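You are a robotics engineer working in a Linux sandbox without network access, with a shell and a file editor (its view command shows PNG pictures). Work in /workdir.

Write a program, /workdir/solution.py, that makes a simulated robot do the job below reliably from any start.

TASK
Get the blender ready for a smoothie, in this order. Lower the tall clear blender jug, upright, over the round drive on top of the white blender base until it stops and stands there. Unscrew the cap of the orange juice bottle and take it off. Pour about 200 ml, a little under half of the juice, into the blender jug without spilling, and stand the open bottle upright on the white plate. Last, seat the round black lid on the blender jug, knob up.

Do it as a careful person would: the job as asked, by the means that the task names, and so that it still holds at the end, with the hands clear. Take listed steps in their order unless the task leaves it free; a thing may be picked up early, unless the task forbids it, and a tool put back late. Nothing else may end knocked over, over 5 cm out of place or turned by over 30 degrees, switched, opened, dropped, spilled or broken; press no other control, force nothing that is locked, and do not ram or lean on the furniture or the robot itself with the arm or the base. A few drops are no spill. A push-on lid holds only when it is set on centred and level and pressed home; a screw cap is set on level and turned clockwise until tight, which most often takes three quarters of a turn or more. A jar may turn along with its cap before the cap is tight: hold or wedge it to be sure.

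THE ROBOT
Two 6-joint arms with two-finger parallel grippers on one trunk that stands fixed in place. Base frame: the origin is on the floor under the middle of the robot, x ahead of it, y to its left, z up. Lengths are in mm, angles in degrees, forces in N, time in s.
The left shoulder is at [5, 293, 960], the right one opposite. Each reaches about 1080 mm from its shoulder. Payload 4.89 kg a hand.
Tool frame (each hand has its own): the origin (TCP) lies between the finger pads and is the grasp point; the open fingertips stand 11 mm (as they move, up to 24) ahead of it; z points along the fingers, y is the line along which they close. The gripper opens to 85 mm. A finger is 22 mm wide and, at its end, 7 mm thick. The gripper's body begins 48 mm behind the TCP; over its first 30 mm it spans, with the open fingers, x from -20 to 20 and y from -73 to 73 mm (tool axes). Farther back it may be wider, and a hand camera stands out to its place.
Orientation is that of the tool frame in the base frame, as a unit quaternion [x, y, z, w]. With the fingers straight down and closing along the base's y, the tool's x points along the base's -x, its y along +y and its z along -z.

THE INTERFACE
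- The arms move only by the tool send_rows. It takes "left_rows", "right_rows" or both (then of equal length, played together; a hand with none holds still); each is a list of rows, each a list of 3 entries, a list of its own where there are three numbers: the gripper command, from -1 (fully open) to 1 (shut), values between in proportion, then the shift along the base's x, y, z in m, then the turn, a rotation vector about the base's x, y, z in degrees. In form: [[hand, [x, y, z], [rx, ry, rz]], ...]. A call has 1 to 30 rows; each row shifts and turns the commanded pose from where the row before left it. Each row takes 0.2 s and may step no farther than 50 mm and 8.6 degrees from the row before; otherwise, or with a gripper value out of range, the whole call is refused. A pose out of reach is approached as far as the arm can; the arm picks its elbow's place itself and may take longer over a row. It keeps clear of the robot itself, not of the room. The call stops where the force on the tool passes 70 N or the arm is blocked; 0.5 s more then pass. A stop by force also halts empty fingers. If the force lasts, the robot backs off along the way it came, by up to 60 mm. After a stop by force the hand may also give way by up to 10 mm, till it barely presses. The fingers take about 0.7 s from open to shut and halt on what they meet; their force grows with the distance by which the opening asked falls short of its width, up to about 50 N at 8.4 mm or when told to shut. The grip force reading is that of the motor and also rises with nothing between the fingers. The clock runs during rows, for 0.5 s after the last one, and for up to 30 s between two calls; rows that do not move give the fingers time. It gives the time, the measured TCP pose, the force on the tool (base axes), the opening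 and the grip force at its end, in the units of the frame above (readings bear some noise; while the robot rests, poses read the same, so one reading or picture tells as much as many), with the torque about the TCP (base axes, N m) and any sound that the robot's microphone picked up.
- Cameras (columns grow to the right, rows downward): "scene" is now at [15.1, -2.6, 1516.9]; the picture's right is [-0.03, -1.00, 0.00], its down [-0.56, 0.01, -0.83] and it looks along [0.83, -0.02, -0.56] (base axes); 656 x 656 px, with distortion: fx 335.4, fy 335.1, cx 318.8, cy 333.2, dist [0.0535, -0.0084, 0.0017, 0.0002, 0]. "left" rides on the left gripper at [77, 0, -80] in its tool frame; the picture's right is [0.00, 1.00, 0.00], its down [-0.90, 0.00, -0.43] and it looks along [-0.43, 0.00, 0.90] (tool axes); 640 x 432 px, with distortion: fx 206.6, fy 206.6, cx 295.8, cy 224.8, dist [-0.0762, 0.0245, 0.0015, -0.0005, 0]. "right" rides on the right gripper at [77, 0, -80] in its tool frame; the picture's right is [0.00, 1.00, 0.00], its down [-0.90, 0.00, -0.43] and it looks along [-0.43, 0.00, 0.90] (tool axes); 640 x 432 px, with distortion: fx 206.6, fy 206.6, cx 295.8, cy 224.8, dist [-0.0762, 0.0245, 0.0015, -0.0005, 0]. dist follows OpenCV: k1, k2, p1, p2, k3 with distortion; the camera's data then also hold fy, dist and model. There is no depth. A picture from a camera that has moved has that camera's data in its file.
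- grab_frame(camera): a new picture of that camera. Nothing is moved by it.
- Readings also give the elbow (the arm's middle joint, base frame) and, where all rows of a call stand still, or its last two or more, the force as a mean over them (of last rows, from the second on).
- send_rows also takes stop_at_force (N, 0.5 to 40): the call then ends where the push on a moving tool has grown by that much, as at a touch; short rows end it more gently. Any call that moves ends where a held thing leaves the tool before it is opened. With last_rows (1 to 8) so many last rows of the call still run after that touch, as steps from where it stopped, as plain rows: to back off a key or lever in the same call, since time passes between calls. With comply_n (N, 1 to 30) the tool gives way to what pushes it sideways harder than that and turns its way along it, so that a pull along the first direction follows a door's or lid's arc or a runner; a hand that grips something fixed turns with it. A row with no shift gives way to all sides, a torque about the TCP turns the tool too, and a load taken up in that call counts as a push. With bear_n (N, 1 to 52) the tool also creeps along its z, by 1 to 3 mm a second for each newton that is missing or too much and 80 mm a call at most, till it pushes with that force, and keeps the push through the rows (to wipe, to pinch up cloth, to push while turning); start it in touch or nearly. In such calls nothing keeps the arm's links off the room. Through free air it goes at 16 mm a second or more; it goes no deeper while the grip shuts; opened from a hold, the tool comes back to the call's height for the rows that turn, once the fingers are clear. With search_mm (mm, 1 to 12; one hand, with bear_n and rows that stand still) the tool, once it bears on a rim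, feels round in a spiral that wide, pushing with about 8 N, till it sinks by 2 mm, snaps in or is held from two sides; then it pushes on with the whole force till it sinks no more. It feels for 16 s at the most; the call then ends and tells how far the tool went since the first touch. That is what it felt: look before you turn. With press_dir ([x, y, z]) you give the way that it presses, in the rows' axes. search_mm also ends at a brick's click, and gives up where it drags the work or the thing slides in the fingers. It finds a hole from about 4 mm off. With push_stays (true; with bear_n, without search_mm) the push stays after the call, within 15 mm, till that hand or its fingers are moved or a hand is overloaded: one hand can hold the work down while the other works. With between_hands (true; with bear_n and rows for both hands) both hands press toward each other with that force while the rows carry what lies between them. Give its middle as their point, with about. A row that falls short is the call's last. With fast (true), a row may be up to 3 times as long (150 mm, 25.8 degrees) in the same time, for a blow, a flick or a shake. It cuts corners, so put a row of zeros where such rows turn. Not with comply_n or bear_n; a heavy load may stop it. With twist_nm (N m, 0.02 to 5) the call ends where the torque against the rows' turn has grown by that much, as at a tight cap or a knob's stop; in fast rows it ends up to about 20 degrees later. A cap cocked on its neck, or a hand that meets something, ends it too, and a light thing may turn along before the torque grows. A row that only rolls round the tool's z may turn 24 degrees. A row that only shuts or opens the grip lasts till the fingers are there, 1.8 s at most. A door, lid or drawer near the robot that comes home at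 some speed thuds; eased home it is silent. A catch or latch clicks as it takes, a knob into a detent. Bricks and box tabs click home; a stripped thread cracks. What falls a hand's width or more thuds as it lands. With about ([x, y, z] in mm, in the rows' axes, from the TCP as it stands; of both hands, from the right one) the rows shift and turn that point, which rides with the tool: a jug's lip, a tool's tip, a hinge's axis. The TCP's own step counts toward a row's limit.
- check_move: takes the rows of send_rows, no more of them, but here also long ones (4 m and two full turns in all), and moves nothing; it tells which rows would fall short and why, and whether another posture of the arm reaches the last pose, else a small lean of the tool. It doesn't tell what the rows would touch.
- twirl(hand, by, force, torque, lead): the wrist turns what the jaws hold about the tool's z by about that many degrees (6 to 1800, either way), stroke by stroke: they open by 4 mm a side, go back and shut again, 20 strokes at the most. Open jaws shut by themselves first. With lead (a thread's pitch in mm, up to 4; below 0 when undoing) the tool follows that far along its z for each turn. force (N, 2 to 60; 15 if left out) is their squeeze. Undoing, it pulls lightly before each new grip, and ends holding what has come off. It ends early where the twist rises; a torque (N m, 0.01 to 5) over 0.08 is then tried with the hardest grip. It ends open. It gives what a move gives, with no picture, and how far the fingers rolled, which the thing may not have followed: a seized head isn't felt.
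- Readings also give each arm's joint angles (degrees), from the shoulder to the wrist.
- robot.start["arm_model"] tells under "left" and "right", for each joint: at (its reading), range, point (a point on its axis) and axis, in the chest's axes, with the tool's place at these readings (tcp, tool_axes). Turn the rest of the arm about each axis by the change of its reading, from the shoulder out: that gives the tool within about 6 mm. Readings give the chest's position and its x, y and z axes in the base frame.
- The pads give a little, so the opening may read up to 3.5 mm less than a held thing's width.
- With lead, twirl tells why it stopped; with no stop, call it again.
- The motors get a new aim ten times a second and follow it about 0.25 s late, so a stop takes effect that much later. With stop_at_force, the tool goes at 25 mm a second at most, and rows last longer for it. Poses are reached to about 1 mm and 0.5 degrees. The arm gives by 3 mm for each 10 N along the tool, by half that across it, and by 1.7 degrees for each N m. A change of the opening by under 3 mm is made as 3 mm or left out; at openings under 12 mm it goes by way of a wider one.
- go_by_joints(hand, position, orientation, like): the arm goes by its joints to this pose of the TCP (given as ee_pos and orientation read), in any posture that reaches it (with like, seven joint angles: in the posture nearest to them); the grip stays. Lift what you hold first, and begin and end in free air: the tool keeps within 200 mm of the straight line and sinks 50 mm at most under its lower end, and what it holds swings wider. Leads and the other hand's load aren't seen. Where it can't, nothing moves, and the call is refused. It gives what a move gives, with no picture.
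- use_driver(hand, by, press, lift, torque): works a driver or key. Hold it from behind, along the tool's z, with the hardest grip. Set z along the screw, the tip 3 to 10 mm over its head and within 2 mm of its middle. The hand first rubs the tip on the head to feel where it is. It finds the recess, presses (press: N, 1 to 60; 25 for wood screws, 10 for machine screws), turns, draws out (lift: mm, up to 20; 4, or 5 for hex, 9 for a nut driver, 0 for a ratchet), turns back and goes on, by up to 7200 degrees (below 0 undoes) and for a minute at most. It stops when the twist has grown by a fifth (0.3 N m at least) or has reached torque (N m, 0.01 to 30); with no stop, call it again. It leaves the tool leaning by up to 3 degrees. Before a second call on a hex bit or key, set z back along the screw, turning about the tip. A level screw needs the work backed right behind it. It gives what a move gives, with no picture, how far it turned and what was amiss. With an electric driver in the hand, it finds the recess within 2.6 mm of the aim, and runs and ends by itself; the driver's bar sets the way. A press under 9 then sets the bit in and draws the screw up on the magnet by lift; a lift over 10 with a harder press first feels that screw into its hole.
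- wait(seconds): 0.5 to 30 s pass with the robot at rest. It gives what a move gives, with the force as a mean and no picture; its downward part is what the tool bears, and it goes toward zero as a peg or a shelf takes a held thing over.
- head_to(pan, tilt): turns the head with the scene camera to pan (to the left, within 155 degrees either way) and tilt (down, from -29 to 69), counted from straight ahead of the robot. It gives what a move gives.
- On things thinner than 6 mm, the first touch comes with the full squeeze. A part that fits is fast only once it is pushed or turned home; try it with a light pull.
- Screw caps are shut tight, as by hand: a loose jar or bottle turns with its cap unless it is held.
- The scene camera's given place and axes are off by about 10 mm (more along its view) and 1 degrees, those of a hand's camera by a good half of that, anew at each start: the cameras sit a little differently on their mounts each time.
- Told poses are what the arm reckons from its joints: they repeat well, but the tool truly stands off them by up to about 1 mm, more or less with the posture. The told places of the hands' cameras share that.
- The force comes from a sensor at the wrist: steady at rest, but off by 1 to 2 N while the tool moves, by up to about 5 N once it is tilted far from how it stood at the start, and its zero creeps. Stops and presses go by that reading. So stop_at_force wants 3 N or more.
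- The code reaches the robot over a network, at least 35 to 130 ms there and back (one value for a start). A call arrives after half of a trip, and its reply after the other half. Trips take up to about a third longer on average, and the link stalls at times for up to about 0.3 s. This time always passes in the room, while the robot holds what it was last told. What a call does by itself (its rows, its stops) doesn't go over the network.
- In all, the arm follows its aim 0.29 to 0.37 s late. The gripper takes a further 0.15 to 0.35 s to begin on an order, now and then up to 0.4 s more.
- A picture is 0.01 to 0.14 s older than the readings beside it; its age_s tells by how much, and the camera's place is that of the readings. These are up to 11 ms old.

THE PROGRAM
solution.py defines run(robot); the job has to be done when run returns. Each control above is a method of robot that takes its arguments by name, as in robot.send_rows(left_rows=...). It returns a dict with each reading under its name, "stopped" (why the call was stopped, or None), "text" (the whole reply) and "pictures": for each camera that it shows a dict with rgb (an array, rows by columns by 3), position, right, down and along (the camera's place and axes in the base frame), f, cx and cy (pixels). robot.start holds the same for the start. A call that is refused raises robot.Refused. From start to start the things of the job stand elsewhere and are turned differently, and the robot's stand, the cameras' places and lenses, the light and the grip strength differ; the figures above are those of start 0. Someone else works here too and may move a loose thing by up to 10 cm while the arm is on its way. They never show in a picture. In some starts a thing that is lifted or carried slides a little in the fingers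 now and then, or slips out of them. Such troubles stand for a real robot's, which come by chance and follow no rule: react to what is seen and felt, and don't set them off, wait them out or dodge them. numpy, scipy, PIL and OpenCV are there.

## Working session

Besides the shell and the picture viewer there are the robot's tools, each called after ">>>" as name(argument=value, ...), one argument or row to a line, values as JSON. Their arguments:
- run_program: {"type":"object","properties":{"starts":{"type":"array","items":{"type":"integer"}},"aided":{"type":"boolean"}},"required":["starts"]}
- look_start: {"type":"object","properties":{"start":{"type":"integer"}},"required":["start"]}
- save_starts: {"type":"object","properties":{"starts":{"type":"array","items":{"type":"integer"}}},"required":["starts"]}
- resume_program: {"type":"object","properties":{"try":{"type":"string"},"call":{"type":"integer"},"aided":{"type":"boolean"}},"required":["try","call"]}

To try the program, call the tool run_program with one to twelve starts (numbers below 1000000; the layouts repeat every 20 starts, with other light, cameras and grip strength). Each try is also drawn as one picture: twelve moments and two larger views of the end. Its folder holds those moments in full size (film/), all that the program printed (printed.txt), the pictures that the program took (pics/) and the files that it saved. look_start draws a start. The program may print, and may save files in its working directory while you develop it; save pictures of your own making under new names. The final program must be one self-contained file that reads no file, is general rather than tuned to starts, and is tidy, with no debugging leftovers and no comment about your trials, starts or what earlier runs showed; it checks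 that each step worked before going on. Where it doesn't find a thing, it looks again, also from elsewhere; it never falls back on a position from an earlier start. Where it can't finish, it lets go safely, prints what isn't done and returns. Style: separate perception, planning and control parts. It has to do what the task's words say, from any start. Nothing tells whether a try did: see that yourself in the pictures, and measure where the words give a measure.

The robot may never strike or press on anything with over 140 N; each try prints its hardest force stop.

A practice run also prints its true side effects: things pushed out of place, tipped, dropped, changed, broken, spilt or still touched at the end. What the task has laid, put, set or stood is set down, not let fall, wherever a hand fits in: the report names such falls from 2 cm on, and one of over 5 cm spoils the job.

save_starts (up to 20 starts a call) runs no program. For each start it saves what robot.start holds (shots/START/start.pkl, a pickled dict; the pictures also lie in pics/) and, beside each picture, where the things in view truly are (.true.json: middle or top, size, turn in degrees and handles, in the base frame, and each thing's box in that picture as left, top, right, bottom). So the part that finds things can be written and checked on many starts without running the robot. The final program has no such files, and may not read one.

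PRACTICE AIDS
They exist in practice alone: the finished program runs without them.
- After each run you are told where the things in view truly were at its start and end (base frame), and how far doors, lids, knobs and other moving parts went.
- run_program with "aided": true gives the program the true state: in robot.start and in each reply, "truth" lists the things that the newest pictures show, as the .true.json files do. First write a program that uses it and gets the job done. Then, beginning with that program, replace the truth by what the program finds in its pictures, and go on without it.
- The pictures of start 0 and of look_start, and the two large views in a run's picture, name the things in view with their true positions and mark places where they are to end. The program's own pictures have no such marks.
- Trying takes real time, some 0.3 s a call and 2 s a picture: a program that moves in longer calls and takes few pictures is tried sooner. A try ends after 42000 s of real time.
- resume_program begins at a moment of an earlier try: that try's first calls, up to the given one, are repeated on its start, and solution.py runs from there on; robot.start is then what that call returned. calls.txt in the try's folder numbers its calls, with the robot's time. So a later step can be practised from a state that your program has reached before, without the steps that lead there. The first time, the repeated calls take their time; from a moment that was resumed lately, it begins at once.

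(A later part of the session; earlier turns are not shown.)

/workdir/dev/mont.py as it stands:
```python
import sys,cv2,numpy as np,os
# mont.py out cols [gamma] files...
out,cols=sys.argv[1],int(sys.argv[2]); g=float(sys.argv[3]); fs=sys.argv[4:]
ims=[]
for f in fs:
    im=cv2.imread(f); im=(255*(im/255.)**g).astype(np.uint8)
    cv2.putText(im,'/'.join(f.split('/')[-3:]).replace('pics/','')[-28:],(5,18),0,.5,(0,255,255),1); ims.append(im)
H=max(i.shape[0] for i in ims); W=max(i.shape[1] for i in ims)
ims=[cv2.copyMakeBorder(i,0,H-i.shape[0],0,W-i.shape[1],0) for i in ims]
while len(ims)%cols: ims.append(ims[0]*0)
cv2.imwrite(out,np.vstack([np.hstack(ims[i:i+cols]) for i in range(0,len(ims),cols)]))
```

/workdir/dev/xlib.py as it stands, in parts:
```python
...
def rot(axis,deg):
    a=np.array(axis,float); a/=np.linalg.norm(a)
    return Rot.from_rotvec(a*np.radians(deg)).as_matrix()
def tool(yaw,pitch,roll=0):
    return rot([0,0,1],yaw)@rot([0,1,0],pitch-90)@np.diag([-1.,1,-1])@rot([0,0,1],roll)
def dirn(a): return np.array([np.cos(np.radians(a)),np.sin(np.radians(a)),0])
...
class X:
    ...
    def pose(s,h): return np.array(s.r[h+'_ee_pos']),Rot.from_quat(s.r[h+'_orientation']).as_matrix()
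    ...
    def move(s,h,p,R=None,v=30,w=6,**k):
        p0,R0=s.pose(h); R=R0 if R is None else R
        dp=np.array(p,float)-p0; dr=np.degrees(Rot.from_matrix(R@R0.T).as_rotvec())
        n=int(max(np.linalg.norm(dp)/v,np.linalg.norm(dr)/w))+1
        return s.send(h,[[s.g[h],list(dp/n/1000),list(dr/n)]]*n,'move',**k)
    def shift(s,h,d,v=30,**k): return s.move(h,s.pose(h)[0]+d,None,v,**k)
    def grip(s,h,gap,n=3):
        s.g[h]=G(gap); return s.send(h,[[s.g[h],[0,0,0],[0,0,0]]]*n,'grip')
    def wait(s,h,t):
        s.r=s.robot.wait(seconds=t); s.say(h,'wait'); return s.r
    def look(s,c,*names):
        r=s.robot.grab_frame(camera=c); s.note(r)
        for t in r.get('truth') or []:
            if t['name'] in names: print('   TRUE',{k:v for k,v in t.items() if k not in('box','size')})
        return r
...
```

View /workdir/view/a.png

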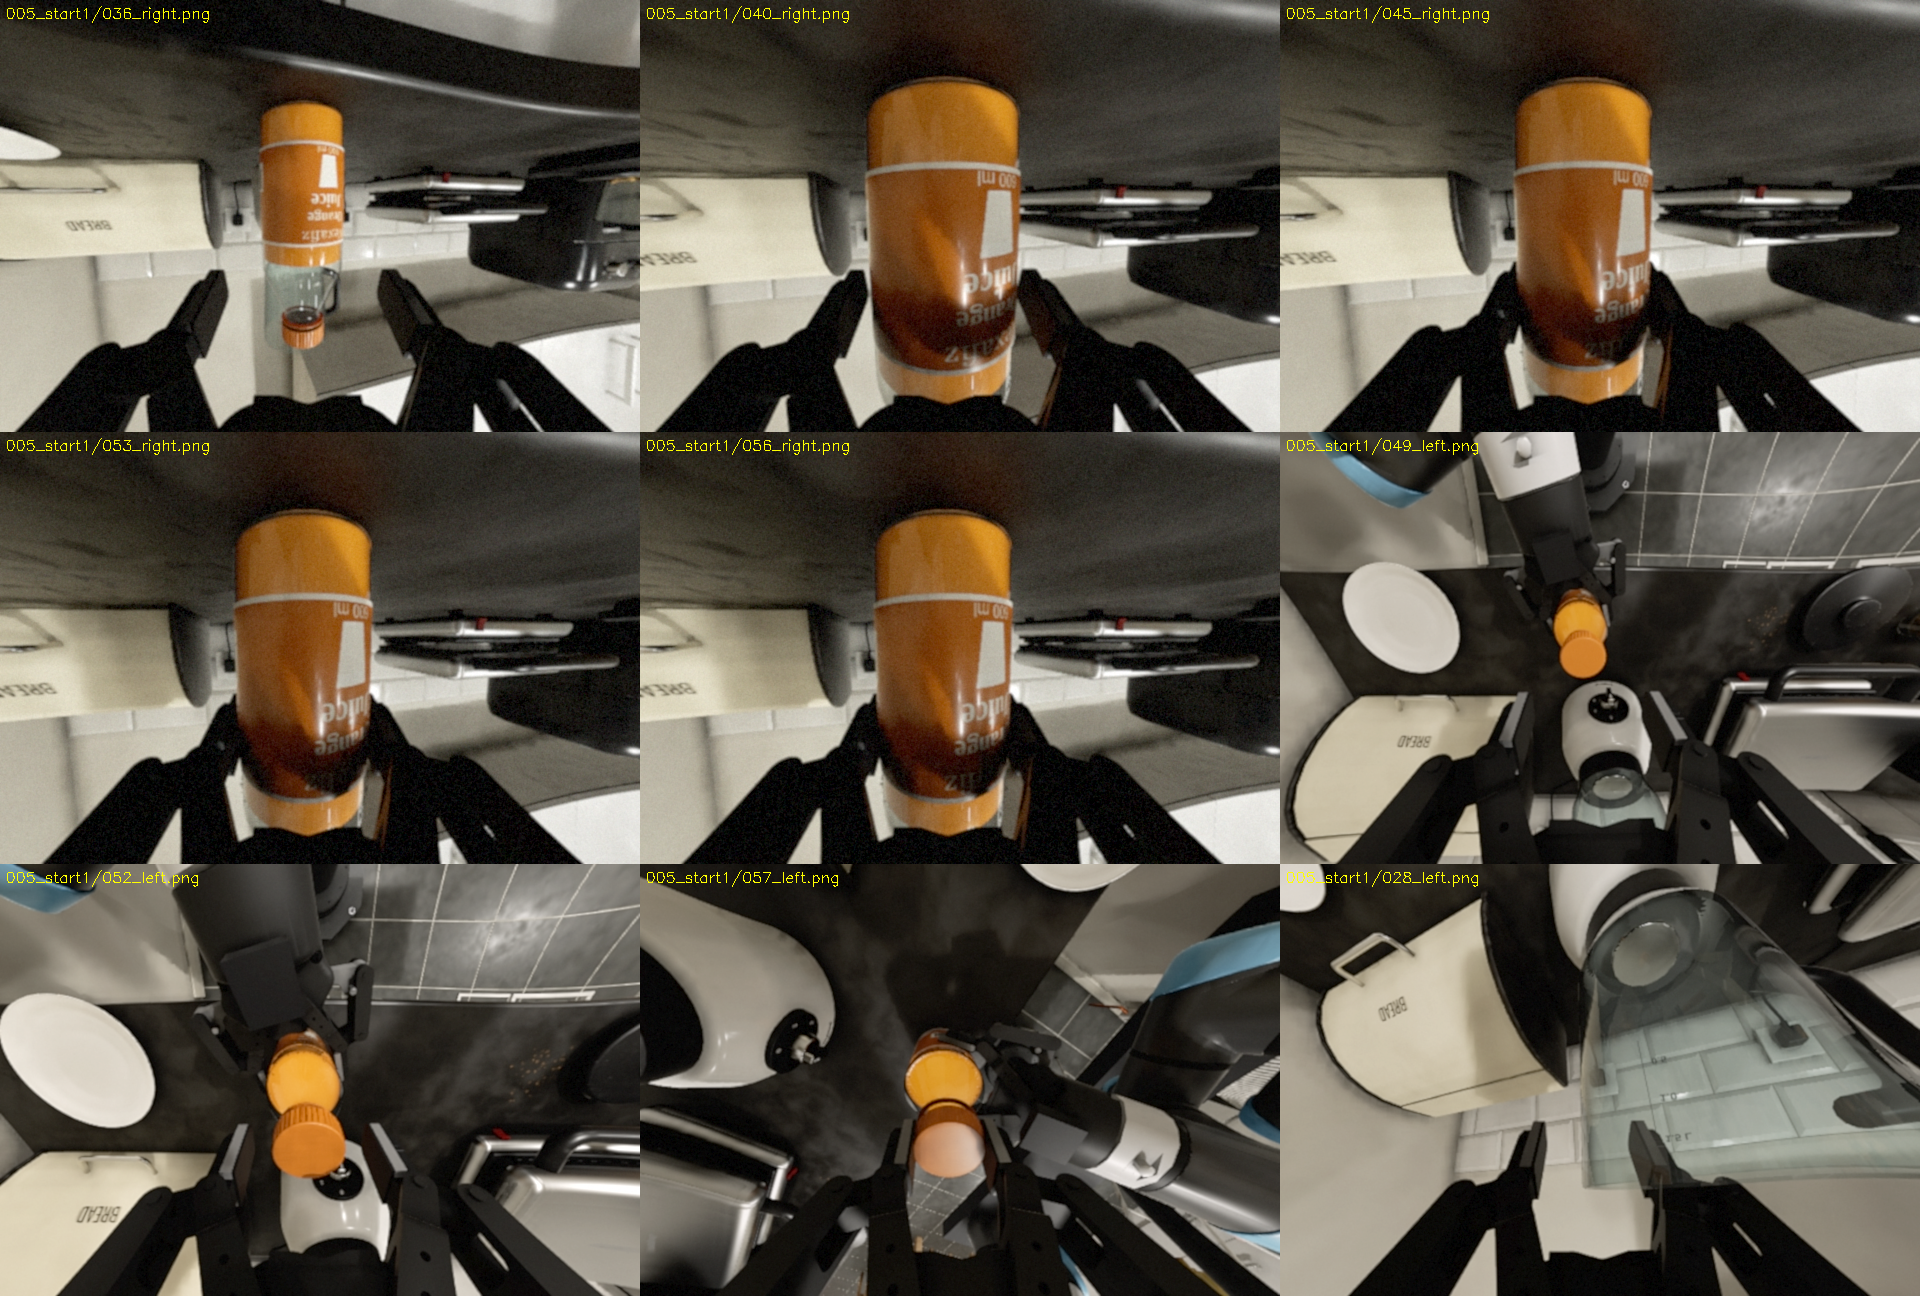

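```bash
cd /workdir; cat > dev/e3.py <<'E'
def run(robot):
    x=X(robot); L='left'; Rr='right'
    x.shift(L,60*Z,v=10); x.move(L,(540,120,1200),tool(0,90)); x.move(L,(540,150,965)); x.shift(L,-40*Z,v=2,stop_at_force=4); x.grip(L,55); x.shift(L,60*Z); x.look(L,'lid')
    x.move(L,(560,150,1200),tool(0,70))
    x.move(L,(640,130,1240),tool(-45,35))
    for i in range(3): x.wait(Rr,2)
    p0,R0=x.pose(Rr)
    top=R0.T@(np.array([540,-69,1128])-p0); up=R0.T@Z
    x.shift(Rr,20*Z,v=5); x.look(Rr,'orange juice bottle')
    for i in range(3): x.wait(Rr,2)
    x.shift(Rr,(0,-90,210),v=15)
    J=np.array([770.5,-21.7,1285]); psi=15; d=dirn(psi+90); ax=np.cross(Z,d)
    lip=J-30*d+42*Z
    def at(th,lift=0,back=0):
        R=rot(ax,th)@R0; l=top+17*(R0.T@d)
        return lip+lift*Z-back*d-R@l,R
    x.move(Rr,*at(0,40,110),v=15); x.wait(Rr,2)
    x.move(Rr,*at(45,35,40),v=15,w=4); x.wait(Rr,2); x.look('scene'); x.look(L)
    x.move(Rr,*at(60,12,5),v=10,w=2); x.wait(Rr,2); x.wait(Rr,2)
    for th in range(64,88,2):
        x.move(Rr,*at(th),v=10,w=1); x.wait(Rr,1); x.wait(Rr,2); print('THETA',th); r=x.look(L,'orange juice bottle','blender jug')
        if th in(70,76,82): x.look('scene'); x.look(Rr)
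    x.move(Rr,*at(60,12,5),v=10,w=3); x.wait(Rr,2); x.wait(Rr,2)
    x.move(Rr,*at(45,35,40),v=15,w=4); x.wait(Rr,2)
    x.move(Rr,*at(0,40,110),v=15,w=4); x.wait(Rr,2); x.look(L); x.look('scene'); x.look(Rr)
E
cat dev/xlib.py dev/e3.py > solution.py
```

```text
(no output)
```

>>> resume_program(
  try="runs/005_start1",
  call=44,
  aided=true,
)

```text
start 1: the program ran to its end; ended at 229 s after 91 calls; force stops 0; side effects: juice bottle is still touched; picture: runs/006_start1/film.png
truly, at the start (base frame, mm): blender jug middle [578.0, 99.0, 1033.0], turned 84.0 degrees; blender middle [770.0, -20.0, 1005.0], turned -90.0 degrees; orange juice bottle middle [539.0, -70.0, 1029.0], turned -109.0 degrees; side plate middle [557.0, -381.0, 940.0], turned 80.0 degrees; blender lid middle [541.0, 410.0, 949.0], turned -113.0 degrees; lid middle [539.0, -70.0, 1123.0], turned -109.0 degrees
truly, at the end (base frame, mm): blender jug middle [774.0, 3.0, 1183.0], turned 82.0 degrees; blender middle [770.0, -20.0, 1005.0], turned -90.0 degrees; orange juice bottle middle [812.0, -172.0, 1268.0], turned -110.0 degrees; side plate middle [557.0, -381.0, 940.0], turned 80.0 degrees; blender lid middle [541.0, 410.0, 949.0], turned -113.0 degrees; blender speed dial middle [677.0, -20.0, 1015.0], turned to 0.0 degrees (shut 0.0, open 120.0); bread bin lid middle [785.0, -370.0, 1046.0], turned to -0.0 degrees (shut 0.0, open 78.0); sandwich press switch middle [669.0, 260.0, 958.0], turned to -7.0 degrees (shut -7.0, open 7.0); lid middle [540.0, 150.0, 938.0], turned 71.0 degrees; blender plug middle [1080.0, -140.0, 1060.0], turned -90.0 degrees; bread bin middle [851.0, -370.0, 1022.0], turned -90.0 degrees; sandwich press plate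 middle [783.0, 370.0, 1023.0], turned to -0.0 degrees (shut 0.0, open 100.0); blender cord middle [999.0, -89.0, 949.0]; sandwich press middle [806.0, 370.0, 964.0], turned -90.0 degrees
truly, parts that move: bread bin lid turns from 0 (shut) to 78 (open) degrees: -0 at the start, -0 to -0 on the way, -0 at the end; blender speed dial turns from 0 (shut) to 120 (open) degrees: 0 at the start, 0 to 0 on the way, 0 at the end; blender drive turns from 0 (shut) to 180 (open) degrees: 0 at the start, 0 to 0 on the way, -0 at the end; sandwich press switch turns from -7 (shut) to 7 (open) degrees: -7 at the start, -7 to -7 on the way, -7 at the end; sandwich press plate turns from 0 (shut) to 100 (open) degrees: -0 at the start, -0 to -0 on the way, -0 at the end; bakeware cupboard left door turns from 0 (shut) to 100 (open) degrees: 0 at the start, 0 to 0 on the way, 0 at the end
207.0]]}
   TRUE {'name': 'orange juice bottle', 'centre': [804.0, -148.0, 1331.0], 'yaw': -154.0, 'tilt': 82, 'foot_top_z': [1268.0, 1394.0]}
move right 202.2 [801.6, -157.4, 1332.3] q [16, 25, 0, 81, 193, 111, -84] F [-2.6, -1.4, -4.2] [0.02, 0.04, 0.27] gap 64.4 46.5 None {}
wait right 203.7 [801.6, -157.3, 1332.3] q [16, 25, 0, 81, 193, 111, -84] F [-2.3, -1.5, -4.3] [0.0, 0.01, 0.3] gap 64.4 45.7 None {}
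wait right 206.3 [801.6, -157.3, 1332.3] q [16, 25, 0, 81, 193, 111, -84] F [-2.4, -1.7, -4.0] [0.0, 0.04, 0.32] gap 64.4 45.9 None {}
THETA 84
   TRUE {'name': 'blender jug', 'centre': [774.0, 3.0, 1183.0], 'yaw': 82.0, 'tilt': 0, 'foot_top_z': [1080.0, 1285.0], 'handles': [[786.0, 86.0, 1207.0]]}
   TRUE {'name': 'orange juice bottle', 'centre': [804.0, -148.0, 1334.0], 'yaw': -156.0, 'tilt': 84, 'foot_top_z': [1274.0, 1393.0]}
move right 207.6 [801.9, -156.6, 1336.7] q [16, 25, 0, 80, 194, 111, -86] F [-2.2, -1.3, -3.8] [-0.02, 0.01, 0.27] gap 64.4 45.9 None {}
wait right 209.2 [801.9, -156.7, 1336.8] q [16, 25, 0, 80, 194, 111, -86] F [-2.5, -1.5, -3.7] [-0.02, 0.0, 0.3] gap 64.4 46.2 None {}
wait right 211.7 [801.9, -156.6, 1336.8] q [16, 25, 0, 80, 194, 111, -86] F [-2.1, -1.3, -3.5] [-0.02, 0.0, 0.27] gap 64.4 45.9 None {}
THETA 86
   TRUE {'name': 'blender jug', 'centre': [774.0, 3.0, 1183.0], 'yaw': 82.0, 'tilt': 0, 'foot_top_z': [1080.0, 1285.0], 'handles': [[786.0, 86.0, 1207.0]]}
   TRUE {'name': 'orange juice bottle', 'centre': [804.0, -147.0, 1338.0], 'yaw': -159.0, 'tilt': 86, 'foot_top_z': [1281.0, 1394.0]}
move right 214.3 [800.6, -154.9, 1299.9] q [15, 23, 0, 84, 186, 108, -58] F [-1.9, -1.9, -3.0] [0.12, 0.04, 0.35] gap 64.4 45.1 None {}
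wait right 216.8 [800.7, -154.9, 1299.9] q [15, 23, 0, 84, 186, 108, -58] F [-2.0, -1.7, -3.2] [0.11, 0.02, 0.32] gap 64.4 45.5 None {}
wait right 219.4 [800.7, -154.9, 1299.9] q [15, 23, 0, 84, 186, 108, -58] F [-1.8, -1.8, -3.0] [0.11, 0.05, 0.33] gap 64.4 45.5 None {}
move right 220.9 [807.1, -175.5, 1298.1] q [12, 20, 0, 84, 180, 101, -44] F [-1.9, -1.8, -3.0] [0.08, 0.04, 0.29] gap 64.4 45.6 None {}
wait right 223.4 [807.0, -175.4, 1298.4] q [12, 20, 0, 84, 180, 101, -44] F [-1.6, -1.6, -2.8] [0.08, 0.08, 0.26] gap 64.4 45.4 None {}
move right 226.6 [806.9, -173.4, 1259.9] q [6, 18, 0, 89, 177, 82, -3] F [-2.0, -2.2, -2.2] [0.07, 0.06, 0.26] gap 64.1 45.1 None {}
wait right 229.1 [806.9, -173.5, 1259.9] q [6, 18, 0, 89, 177, 82, -3] F [-1.9, -2.2, -2.2] [0.05, 0.07, 0.26] gap 64.1 45.3 None {}
```

```bash
cd /workdir; grep -v 'blender jug' runs/006_start1/printed.txt | sed -e 's/q \[[^]]*\]//' -e 's/None {}//' | cut -c1-150 | grep -v '^move right\|TRUE' | head -75;  P=runs/006_start1/pics; ls $P | grep png | tr '\n' ' '; python3 dev/mont.py view/a.png 3 0.8 $(ls $P/*_left.png | tail -9); python3 dev/mont.py view/b.png 3 0.8 $(ls $P/*_scene.png | tail -3) $(ls $P/*_right.png | tail -3)
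```

```text
move left 88.2 [540.2, -68.7, 1204.4]  F [0.2, 0.1, -0.7] [-0.02, 0.04, -0.01] gap 39.2 48.9 
move left 92.9 [540.3, 119.1, 1200.1]  F [0.5, -0.8, -0.8] [0.1, 0.07, 0.0] gap 39.2 48.9 
move left 95.2 [541.0, 150.3, 965.0]  F [0.2, -0.1, 0.4] [0.01, 0.03, 0.01] gap 39.2 48.8 
move left 97.5 [540.0, 150.3, 953.0]  F [0.4, -0.2, 0.5] [0.0, 0.0, 0.01] gap 39.2 49.4 stopped in row 9 (left hand): the force on the tool changed by
grip left 99.2 [540.0, 150.3, 953.0]  F [0.1, -0.2, -0.2] [0.02, 0.01, 0.0] gap 54.7 0.1 
move left 100.5 [540.1, 150.1, 1012.9]  F [0.3, -0.4, -0.3] [0.05, 0.05, -0.01] gap 54.7 0.0 
move left 102.6 [559.9, 150.4, 1199.8]  F [0.8, -0.1, 0.2] [0.01, 0.17, -0.01] gap 54.7 0.1 
move left 105.3 [640.0, 130.3, 1240.2]  F [2.3, -0.1, 0.7] [-0.04, 0.33, -0.08] gap 54.7 0.1 
wait right 107.9 [535.5, -70.4, 1020.5]  F [-2.2, -2.2, 0.5] [0.08, 0.01, 0.25] gap 64.1 45.5 
wait right 110.4 [535.5, -70.4, 1020.5]  F [-2.1, -2.5, 0.5] [0.1, -0.01, 0.29] gap 64.1 45.3 
wait right 113.0 [535.5, -70.4, 1020.5]  F [-2.1, -2.0, 0.5] [0.08, 0.01, 0.24] gap 64.1 45.6 
wait right 117.3 [535.8, -70.2, 1040.8]  F [-2.1, -2.1, -4.4] [0.06, 0.08, 0.2] gap 64.1 45.5 
wait right 119.8 [535.8, -70.2, 1040.8]  F [-2.2, -1.7, -4.6] [0.05, 0.05, 0.15] gap 64.1 45.8 
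wait right 122.4 [535.8, -70.2, 1040.8]  F [-1.9, -2.1, -4.3] [0.05, 0.11, 0.22] gap 64.1 45.5 
wait right 133.3 [807.3, -173.6, 1259.6]  F [-2.3, -2.1, -4.3] [0.06, 0.05, 0.21] gap 64.1 45.4 
wait right 139.0 [807.6, -175.4, 1297.7]  F [-1.9, -1.8, -5.3] [0.09, 0.0, 0.29] gap 64.1 46.4 
wait right 144.0 [801.2, -154.6, 1300.2]  F [-2.4, -1.9, -5.2] [0.07, 0.03, 0.32] gap 64.4 46.4 
wait right 146.6 [801.2, -154.6, 1300.2]  F [-2.4, -1.9, -5.4] [0.08, 0.01, 0.33] gap 64.4 46.0 
wait right 149.6 [801.0, -152.8, 1295.3]  F [-2.2, -1.6, -5.2] [0.08, 0.05, 0.32] gap 64.4 46.7 
wait right 152.2 [801.0, -152.7, 1295.3]  F [-2.2, -1.6, -5.3] [0.08, 0.03, 0.31] gap 64.4 46.4 
THETA 64
wait right 155.1 [800.6, -153.7, 1299.1]  F [-2.4, -2.0, -5.6] [0.07, 0.0, 0.34] gap 64.4 46.4 
wait right 157.6 [800.6, -153.7, 1299.1]  F [-2.4, -1.9, -5.5] [0.06, 0.02, 0.32] gap 64.4 45.8 
THETA 66
wait right 160.3 [801.2, -154.0, 1302.7]  F [-2.0, -1.7, -5.7] [0.08, 0.0, 0.31] gap 64.4 45.5 
wait right 162.9 [801.2, -154.0, 1302.7]  F [-1.9, -1.7, -5.6] [0.08, 0.03, 0.31] gap 64.4 46.2 
THETA 68
wait right 165.6 [801.5, -155.0, 1306.0]  F [-2.0, -1.3, -5.5] [0.06, 0.02, 0.26] gap 64.4 46.0 
wait right 168.2 [801.5, -155.0, 1306.0]  F [-2.1, -1.5, -5.4] [0.06, 0.02, 0.28] gap 64.4 46.0 
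THETA 70
wait right 171.2 [801.4, -156.4, 1310.5]  F [-2.3, -1.7, -5.5] [0.05, 0.02, 0.32] gap 64.4 46.6 
wait right 173.8 [801.4, -156.4, 1310.5]  F [-2.5, -1.5, -5.5] [0.04, 0.03, 0.3] gap 64.4 46.5 
THETA 72
wait right 176.7 [801.4, -156.6, 1313.9]  F [-2.2, -1.6, -5.5] [0.06, 0.03, 0.27] gap 64.4 46.5 
wait right 179.2 [801.4, -156.6, 1313.9]  F [-2.1, -1.8, -5.6] [0.05, 0.0, 0.3] gap 64.4 46.6 
THETA 74
wait right 182.0 [802.1, -156.8, 1317.7]  F [-2.2, -1.3, -5.5] [0.05, 0.02, 0.27] gap 64.4 46.9 
wait right 184.6 [802.1, -156.7, 1317.6]  F [-2.2, -1.5, -5.5] [0.05, 0.03, 0.3] gap 64.4 46.2 
THETA 76
wait right 187.6 [801.8, -156.7, 1321.5]  F [-2.0, -1.7, -5.2] [0.04, 0.01, 0.3] gap 64.4 46.3 
wait right 190.2 [801.8, -156.7, 1321.5]  F [-2.2, -1.6, -5.3] [0.03, -0.02, 0.29] gap 64.4 46.2 
THETA 78
wait right 193.1 [801.8, -157.1, 1325.2]  F [-2.4, -1.4, -5.2] [0.01, -0.01, 0.29] gap 64.4 46.3 
wait right 195.6 [801.8, -157.1, 1325.2]  F [-2.5, -1.5, -4.9] [0.01, 0.0, 0.31] gap 64.4 46.2 
THETA 80
wait right 198.3 [802.0, -157.1, 1329.4]  F [-2.5, -1.9, -4.7] [0.02, -0.02, 0.33] gap 64.4 46.4 
wait right 200.9 [802.0, -157.1, 1329.4]  F [-2.4, -1.6, -4.4] [0.02, -0.01, 0.28] gap 64.4 45.9 
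THETA 82
wait right 203.7 [801.6, -157.3, 1332.3]  F [-2.3, -1.5, -4.3] [0.0, 0.01, 0.3] gap 64.4 45.7 
wait right 206.3 [801.6, -157.3, 1332.3]  F [-2.4, -1.7, -4.0] [0.0, 0.04, 0.32] gap 64.4 45.9 
THETA 84
wait right 209.2 [801.9, -156.7, 1336.8]  F [-2.5, -1.5, -3.7] [-0.02, 0.0, 0.3] gap 64.4 46.2 
wait right 211.7 [801.9, -156.6, 1336.8]  F [-2.1, -1.3, -3.5] [-0.02, 0.0, 0.27] gap 64.4 45.9 
THETA 86
wait right 216.8 [800.7, -154.9, 1299.9]  F [-2.0, -1.7, -3.2] [0.11, 0.02, 0.32] gap 64.4 45.5 
wait right 219.4 [800.7, -154.9, 1299.9]  F [-1.8, -1.8, -3.0] [0.11, 0.05, 0.33] gap 64.4 45.5 
wait right 223.4 [807.0, -175.4, 1298.4]  F [-1.6, -1.6, -2.8] [0.08, 0.08, 0.26] gap 64.4 45.4 
wait right 229.1 [806.9, -173.5, 1259.9]  F [-1.9, -2.2, -2.2] [0.05, 0.07, 0.26] gap 64.1 45.3 
065_left.png 074_right.png 086_scene.png 087_left.png 095_left.png 100_left.png 104_left.png 109_left.png 110_scene.png 111_right.png 115_left.png 120_left.png 124_left.png 125_scene.png 126_right.png 130_left.png 135_left.png 139_left.png 140_scene.png 141_right.png 145_left.png 150_left.png 159_left.png 160_scene.png 161_right.png 
```

View /workdir/view/a.png

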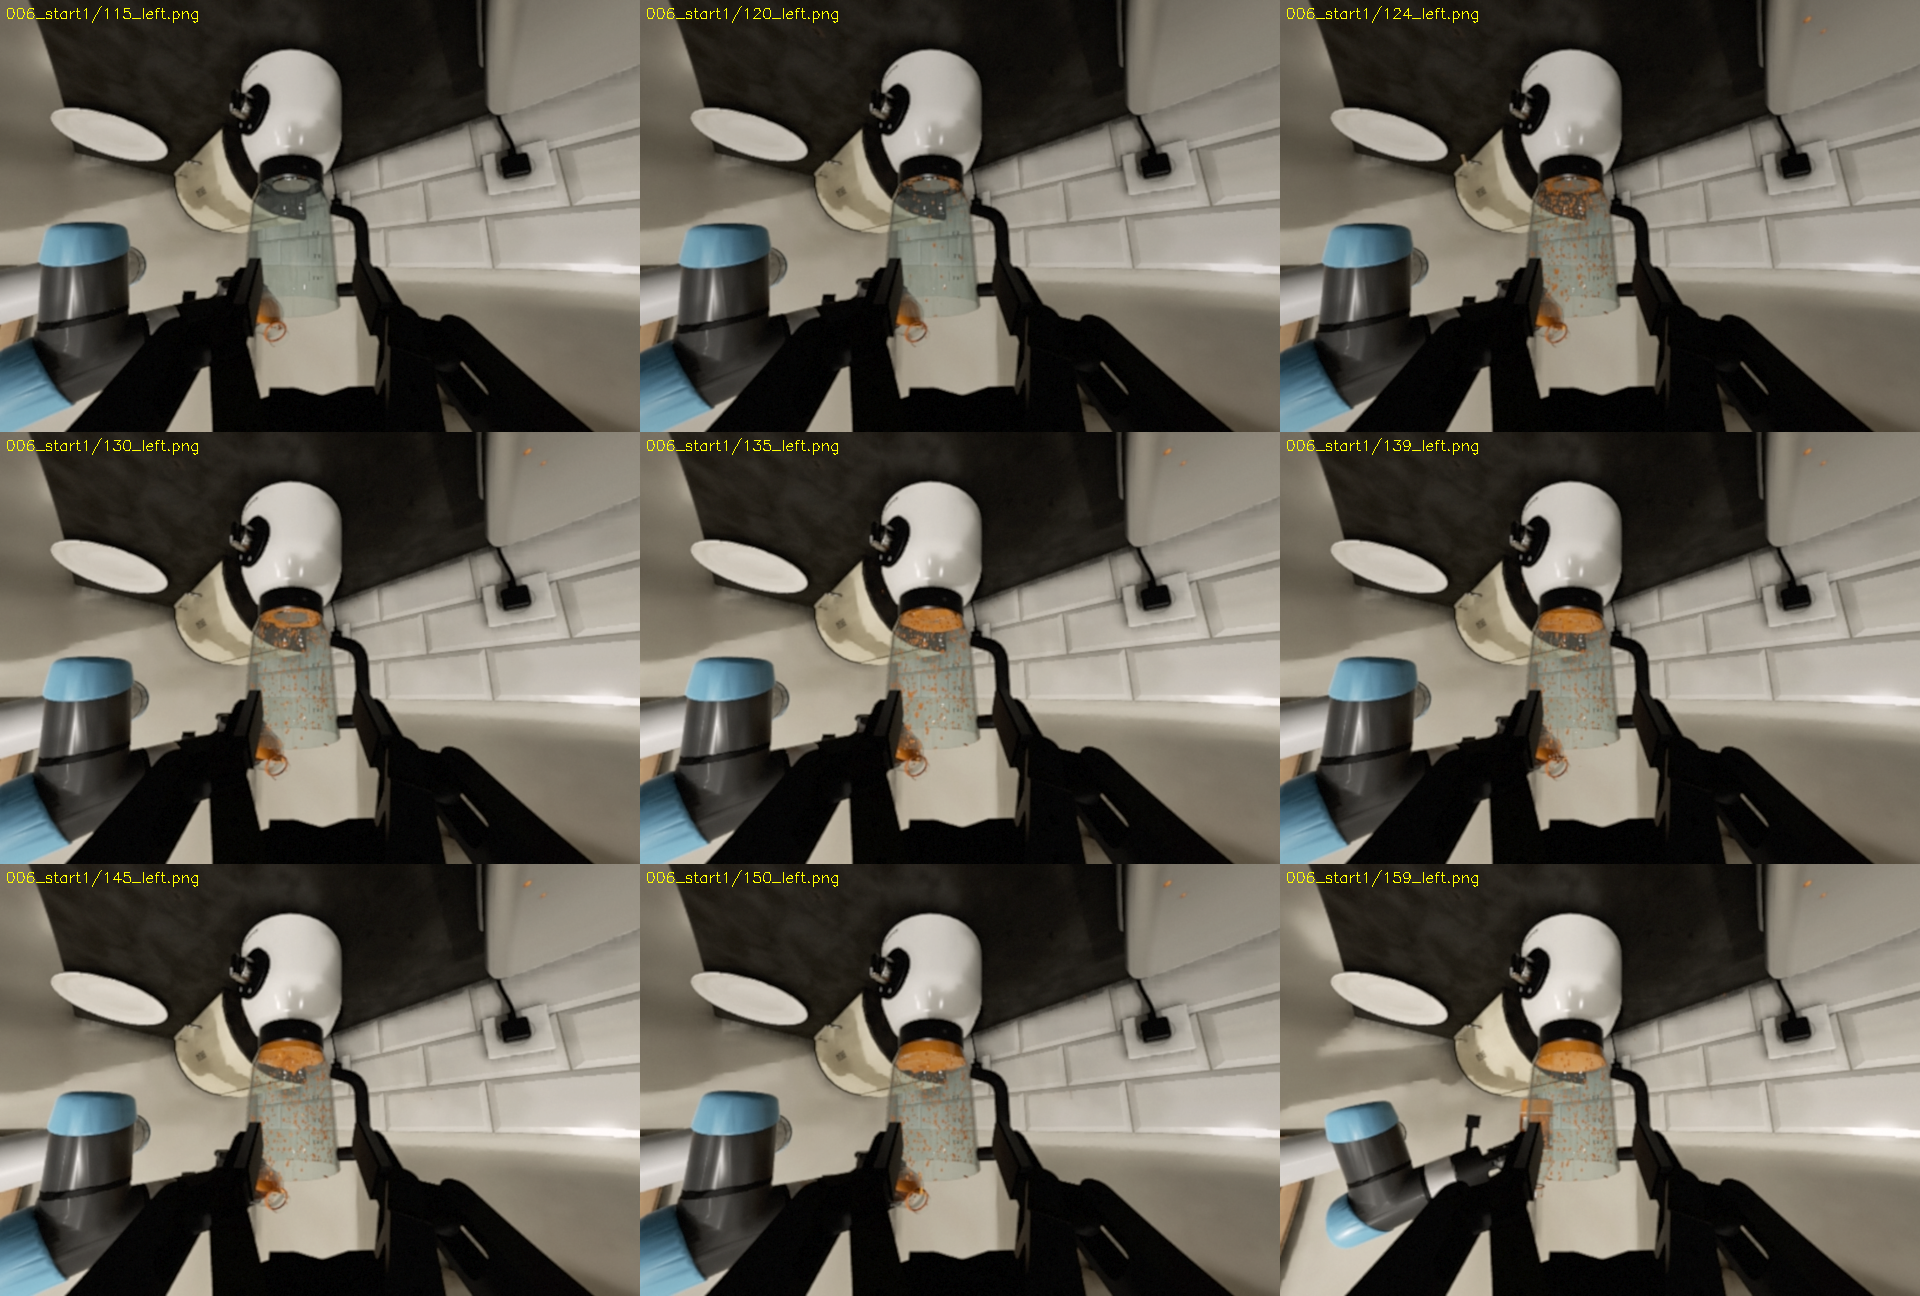

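```bash
cd /workdir; python3 - <<'E'
import cv2,numpy as np
P='runs/006_start1/pics/'
def cr(f,x0,y0,x1,y1,s,g=.8):
    im=cv2.imread(P+f)[y0:y1,x0:x1]; im=cv2.resize(im,None,fx=s,fy=s,interpolation=cv2.INTER_CUBIC); return (255*(im/255.)**g).astype(np.uint8)
a=[cr(f'{n}_left.png',220,130,380,360,3)[::-1,::-1] for n in (120,124,139,159)]
b=[cr(f'{n}_scene.png',290,110,450,340,3) for n in (110,125,140,160)]
cv2.imwrite('view/a.png',np.vstack([np.hstack(a),np.hstack(b)]))
E
python3 dev/mont.py view/b.png 3 0.8 runs/006_start1/pics/1{26,41,61}_right.png
```

```text
(no output)
```

View /workdir/view/a.png

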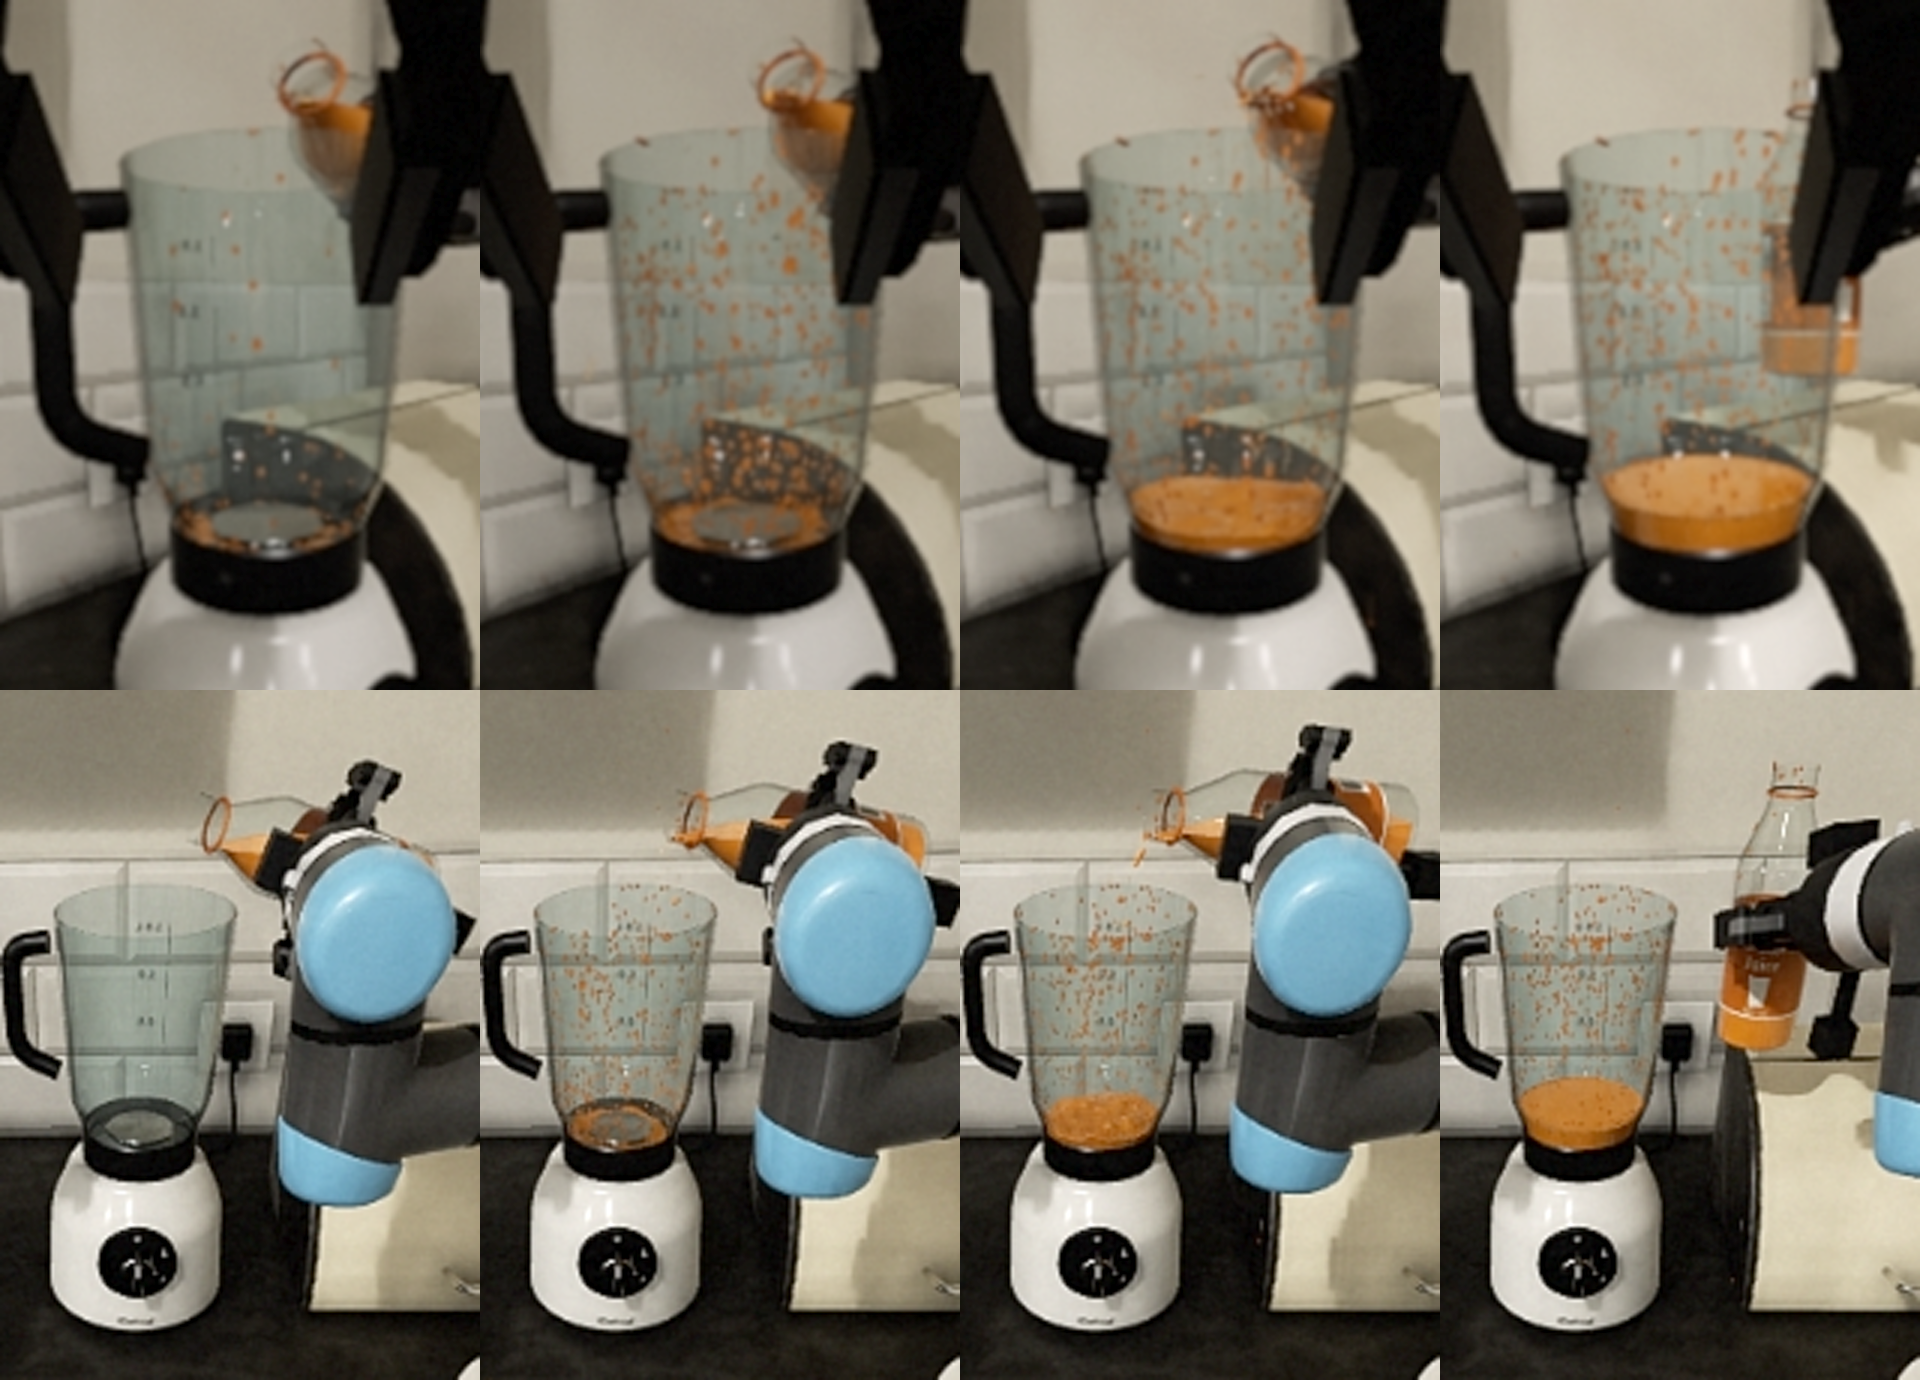

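View /workdir/view/b.png

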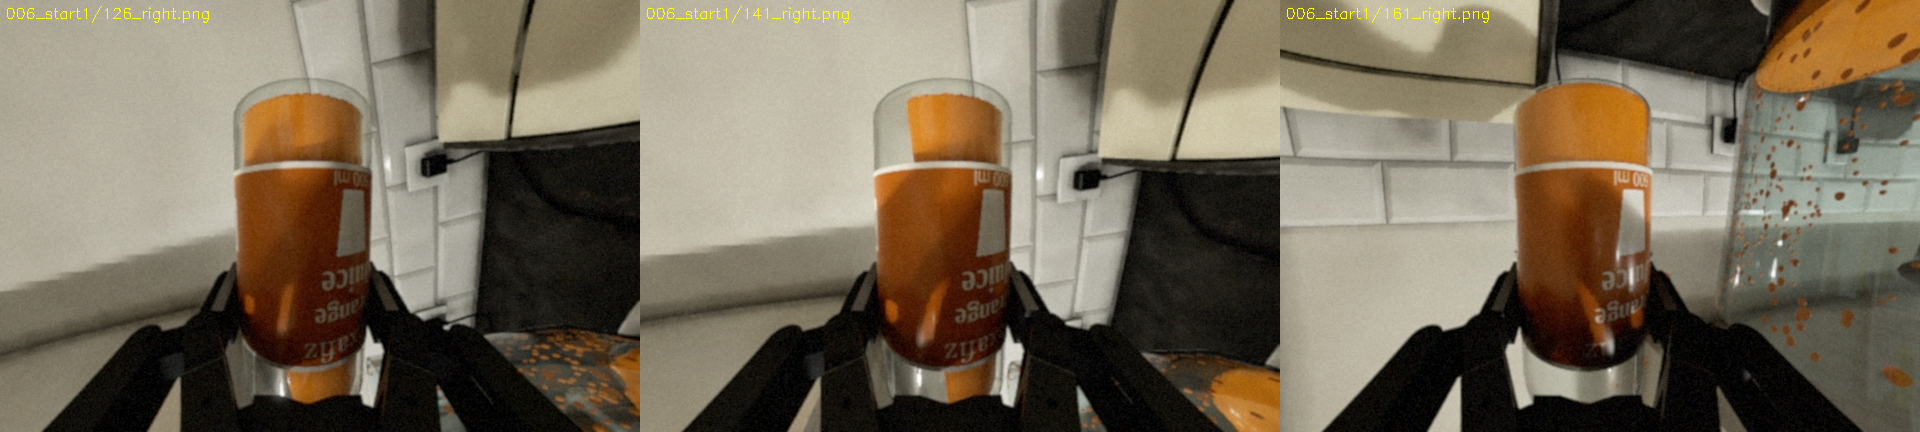

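```bash
cd /workdir; tail -4 runs/006_start1/calls.txt; cat > dev/e4.py <<'E'
def run(robot):
    x=X(robot); L='left'; Rr='right'
    for i in range(4): x.wait(Rr,8)
    x.move(L,(560,250,1250),tool(0,60))
    P=np.array([557,-381,0]); psi=-15; R=tool(psi,20)
    x.move(Rr,(640,-290,1260),R,v=20); x.move(Rr,P-4*dirn(psi)+1050*Z,R,v=15); x.look(Rr,'orange juice bottle'); x.wait(Rr,1)
    x.shift(Rr,-40*Z,v=1.5,stop_at_force=5); x.wait(Rr,1); x.look(Rr,'orange juice bottle'); x.look('scene')
    x.grip(Rr,85,4); x.shift(Rr,-50*R[:,2]+15*Z,v=8); x.look(Rr,'orange juice bottle'); x.move(Rr,(520,-330,1250),tool(-15,50))
    K=np.array([541,410,0]); psi=20; R=tool(psi,55)
    x.grip(L,62)
    p=K-5*dirn(psi)+983*Z
    x.move(L,p+100*Z,R); x.look(L); x.move(L,p+15*Z,R); x.look(L)
    x.shift(L,-30*Z,v=1.5,stop_at_force=4); x.wait(L,1); x.shift(L,3*Z); x.grip(L,0,5); x.look(L,'blender lid')
    z=x.pose(L)[0][2]
    x.shift(L,30*Z,v=6); x.wait(L,2); x.look(L,'blender lid')
    x.move(L,(560,330,1250),tool(0,55),v=20); x.look(L,'blender lid')
    psi=-15; R=tool(psi,55); J=np.array([770.5,-21.7,0])
    x.move(L,(600,200,z+385),R,v=20)
    x.move(L,J-5*dirn(psi)+(z+375)*Z,R,v=20); x.look(L,'blender lid','blender jug'); x.move(Rr,(620,-200,1330),tool(45,35)); x.look(Rr,'blender lid'); x.wait(L,1)
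    x.shift(L,-45*Z,v=1.5,stop_at_force=5); x.wait(L,1); x.look(Rr,'blender lid','blender jug')
    for i in range(5):
        x.shift(L,-3*Z,v=1.5); x.wait(L,.5); x.look(Rr,'blender lid')
    x.grip(L,70); x.shift(L,40*Z); x.look(L,'blender lid','blender jug'); x.look(Rr)
E
cat dev/xlib.py dev/e4.py > solution.py
```

```text
132 229.1 s wait
133 229.2 s grab_frame
134 229.2 s grab_frame
135 229.3 s grab_frame
```

>>> resume_program(
  try="runs/006_start1",
  call=132,
  aided=true,
)

```text
start 1: the program ran to its end; ended at 343 s after 60 calls; force stops 0; side effects: none; picture: runs/007_start1/film.png
truly, at the start (base frame, mm): blender jug middle [578.0, 99.0, 1033.0], turned 84.0 degrees; blender middle [770.0, -20.0, 1005.0], turned -90.0 degrees; orange juice bottle middle [539.0, -70.0, 1029.0], turned -109.0 degrees; side plate middle [557.0, -381.0, 940.0], turned 80.0 degrees; blender lid middle [541.0, 410.0, 949.0], turned -113.0 degrees; lid middle [539.0, -70.0, 1123.0], turned -109.0 degrees
truly, at the end (base frame, mm): blender jug middle [774.0, 3.0, 1183.0], turned 82.0 degrees; blender middle [770.0, -20.0, 1005.0], turned -90.0 degrees; orange juice bottle middle [558.0, -381.0, 1035.0], turned -140.0 degrees; side plate middle [557.0, -381.0, 940.0], turned 80.0 degrees; blender lid middle [769.0, -21.0, 1292.0], turned -149.0 degrees; blender speed dial middle [677.0, -20.0, 1015.0], turned to 0.0 degrees (shut 0.0, open 120.0); bread bin lid middle [785.0, -370.0, 1046.0], turned to -0.0 degrees (shut 0.0, open 78.0); blender plug middle [1080.0, -140.0, 1060.0], turned -90.0 degrees
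truly, parts that move: blender speed dial turns from 0 (shut) to 120 (open) degrees: 0 at the start, 0 to 0 on the way, 0 at the end; sandwich press switch turns from -7 (shut) to 7 (open) degrees: -7 at the start, -7 to -7 on the way, -7 at the end; bread bin lid turns from 0 (shut) to 78 (open) degrees: -0 at the start, -0 to -0 on the way, -0 at the end; sandwich press plate turns from 0 (shut) to 100 (open) degrees: -0 at the start, -0 to -0 on the way, -0 at the end; bakeware cupboard left door turns from 0 (shut) to 100 (open) degrees: 0 at the start, 0 to 0 on the way, 0 at the end; air fryer timer dial turns from 0 (shut) to 270 (open) degrees: 0 at the start, 0 to 0 on the way, 0 at the end; air fryer basket slides from 0 (shut) to 195 (open) mm: 0 at the start, 0 to 0 on the way, 0 at the end; air fryer temperature dial turns from 0 (shut) to 270 (open) degrees: 0 at the start, 0 to 0 on the way, 0 at the end
5, 0, 31, 101, 95, 8] F [1.2, 0.2, 3.1] [-0.08, 0.03, 0.04] gap 50.4 48.0 None {}
   TRUE {'name': 'blender lid', 'centre': [770.0, -22.0, 1295.0], 'yaw': -149.0, 'tilt': 3, 'foot_top_z': [1271.0, 1320.0], 'handles': [[771.0, -22.0, 1309.0]]}
move left 331.2 [765.4, -20.4, 1324.2] q [24, 35, 0, 32, 102, 95, 8] F [1.2, 0.3, 5.5] [-0.06, -0.02, 0.08] gap 50.4 48.3 None {}
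wait left 332.2 [765.4, -20.4, 1324.1] q [24, 35, 0, 32, 102, 95, 8] F [0.7, 0.3, 5.5] [-0.05, -0.07, 0.08] gap 50.4 48.3 None {}
   TRUE {'name': 'blender lid', 'centre': [770.0, -22.0, 1294.0], 'yaw': -149.0, 'tilt': 1, 'foot_top_z': [1272.0, 1316.0], 'handles': [[770.0, -22.0, 1307.0]]}
move left 333.6 [765.2, -20.2, 1322.6] q [24, 35, 0, 33, 103, 96, 8] F [0.0, 0.2, 8.2] [0.04, -0.06, 0.03] gap 50.4 48.1 None {}
wait left 334.7 [765.2, -20.2, 1322.5] q [24, 35, 0, 33, 103, 96, 8] F [0.0, 0.0, 8.0] [0.07, -0.04, 0.04] gap 50.4 48.3 None {}
   TRUE {'name': 'blender lid', 'centre': [770.0, -22.0, 1292.0], 'yaw': -149.0, 'tilt': 0, 'foot_top_z': [1273.0, 1312.0], 'handles': [[770.0, -22.0, 1306.0]]}
move left 336.0 [764.9, -20.2, 1322.5] q [24, 34, 0, 33, 103, 96, 8] F [2.5, -1.5, 14.3] [0.13, 0.11, 0.04] gap 50.4 48.2 None {}
wait left 337.1 [764.9, -20.1, 1322.5] q [24, 34, 0, 33, 103, 96, 8] F [2.3, -1.7, 14.0] [0.13, 0.09, 0.06] gap 50.4 48.1 None {}
   TRUE {'name': 'blender lid', 'centre': [770.0, -22.0, 1292.0], 'yaw': -149.0, 'tilt': 0, 'foot_top_z': [1273.0, 1312.0], 'handles': [[770.0, -22.0, 1306.0]]}
move left 338.4 [764.5, -19.8, 1322.5] q [24, 34, 0, 33, 103, 96, 8] F [5.5, -2.6, 20.3] [0.16, 0.21, -0.01] gap 50.4 47.8 None {}
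wait left 339.5 [764.5, -19.9, 1322.5] q [24, 34, 0, 33, 103, 96, 8] F [5.4, -2.4, 20.3] [0.14, 0.21, -0.03] gap 50.4 48.2 None {}
   TRUE {'name': 'blender lid', 'centre': [770.0, -21.0, 1292.0], 'yaw': -149.0, 'tilt': 0, 'foot_top_z': [1273.0, 1312.0], 'handles': [[770.0, -21.0, 1306.0]]}
grip left 342.1 [764.4, -19.8, 1322.5] q [24, 34, 0, 33, 103, 96, 8] F [1.4, 0.2, 1.1] [-0.03, 0.33, -0.01] gap 70.6 0.1 None {}
move left 343.2 [766.1, -20.9, 1351.1] q [24, 40, 0, 18, 92, 95, 8] F [1.5, 0.0, -0.2] [-0.01, 0.23, 0.0] gap 70.6 0.0 None {}
   TRUE {'name': 'blender jug', 'centre': [774.0, 3.0, 1183.0], 'yaw': 82.0, 'tilt': 0, 'foot_top_z': [1080.0, 1285.0], 'handles': [[786.0, 86.0, 1207.0]]}
   TRUE {'name': 'blender lid', 'centre': [769.0, -21.0, 1292.0], 'yaw': -149.0, 'tilt': 0, 'foot_top_z': [1273.0, 1312.0], 'handles': [[769.0, -21.0, 1306.0]]}
```

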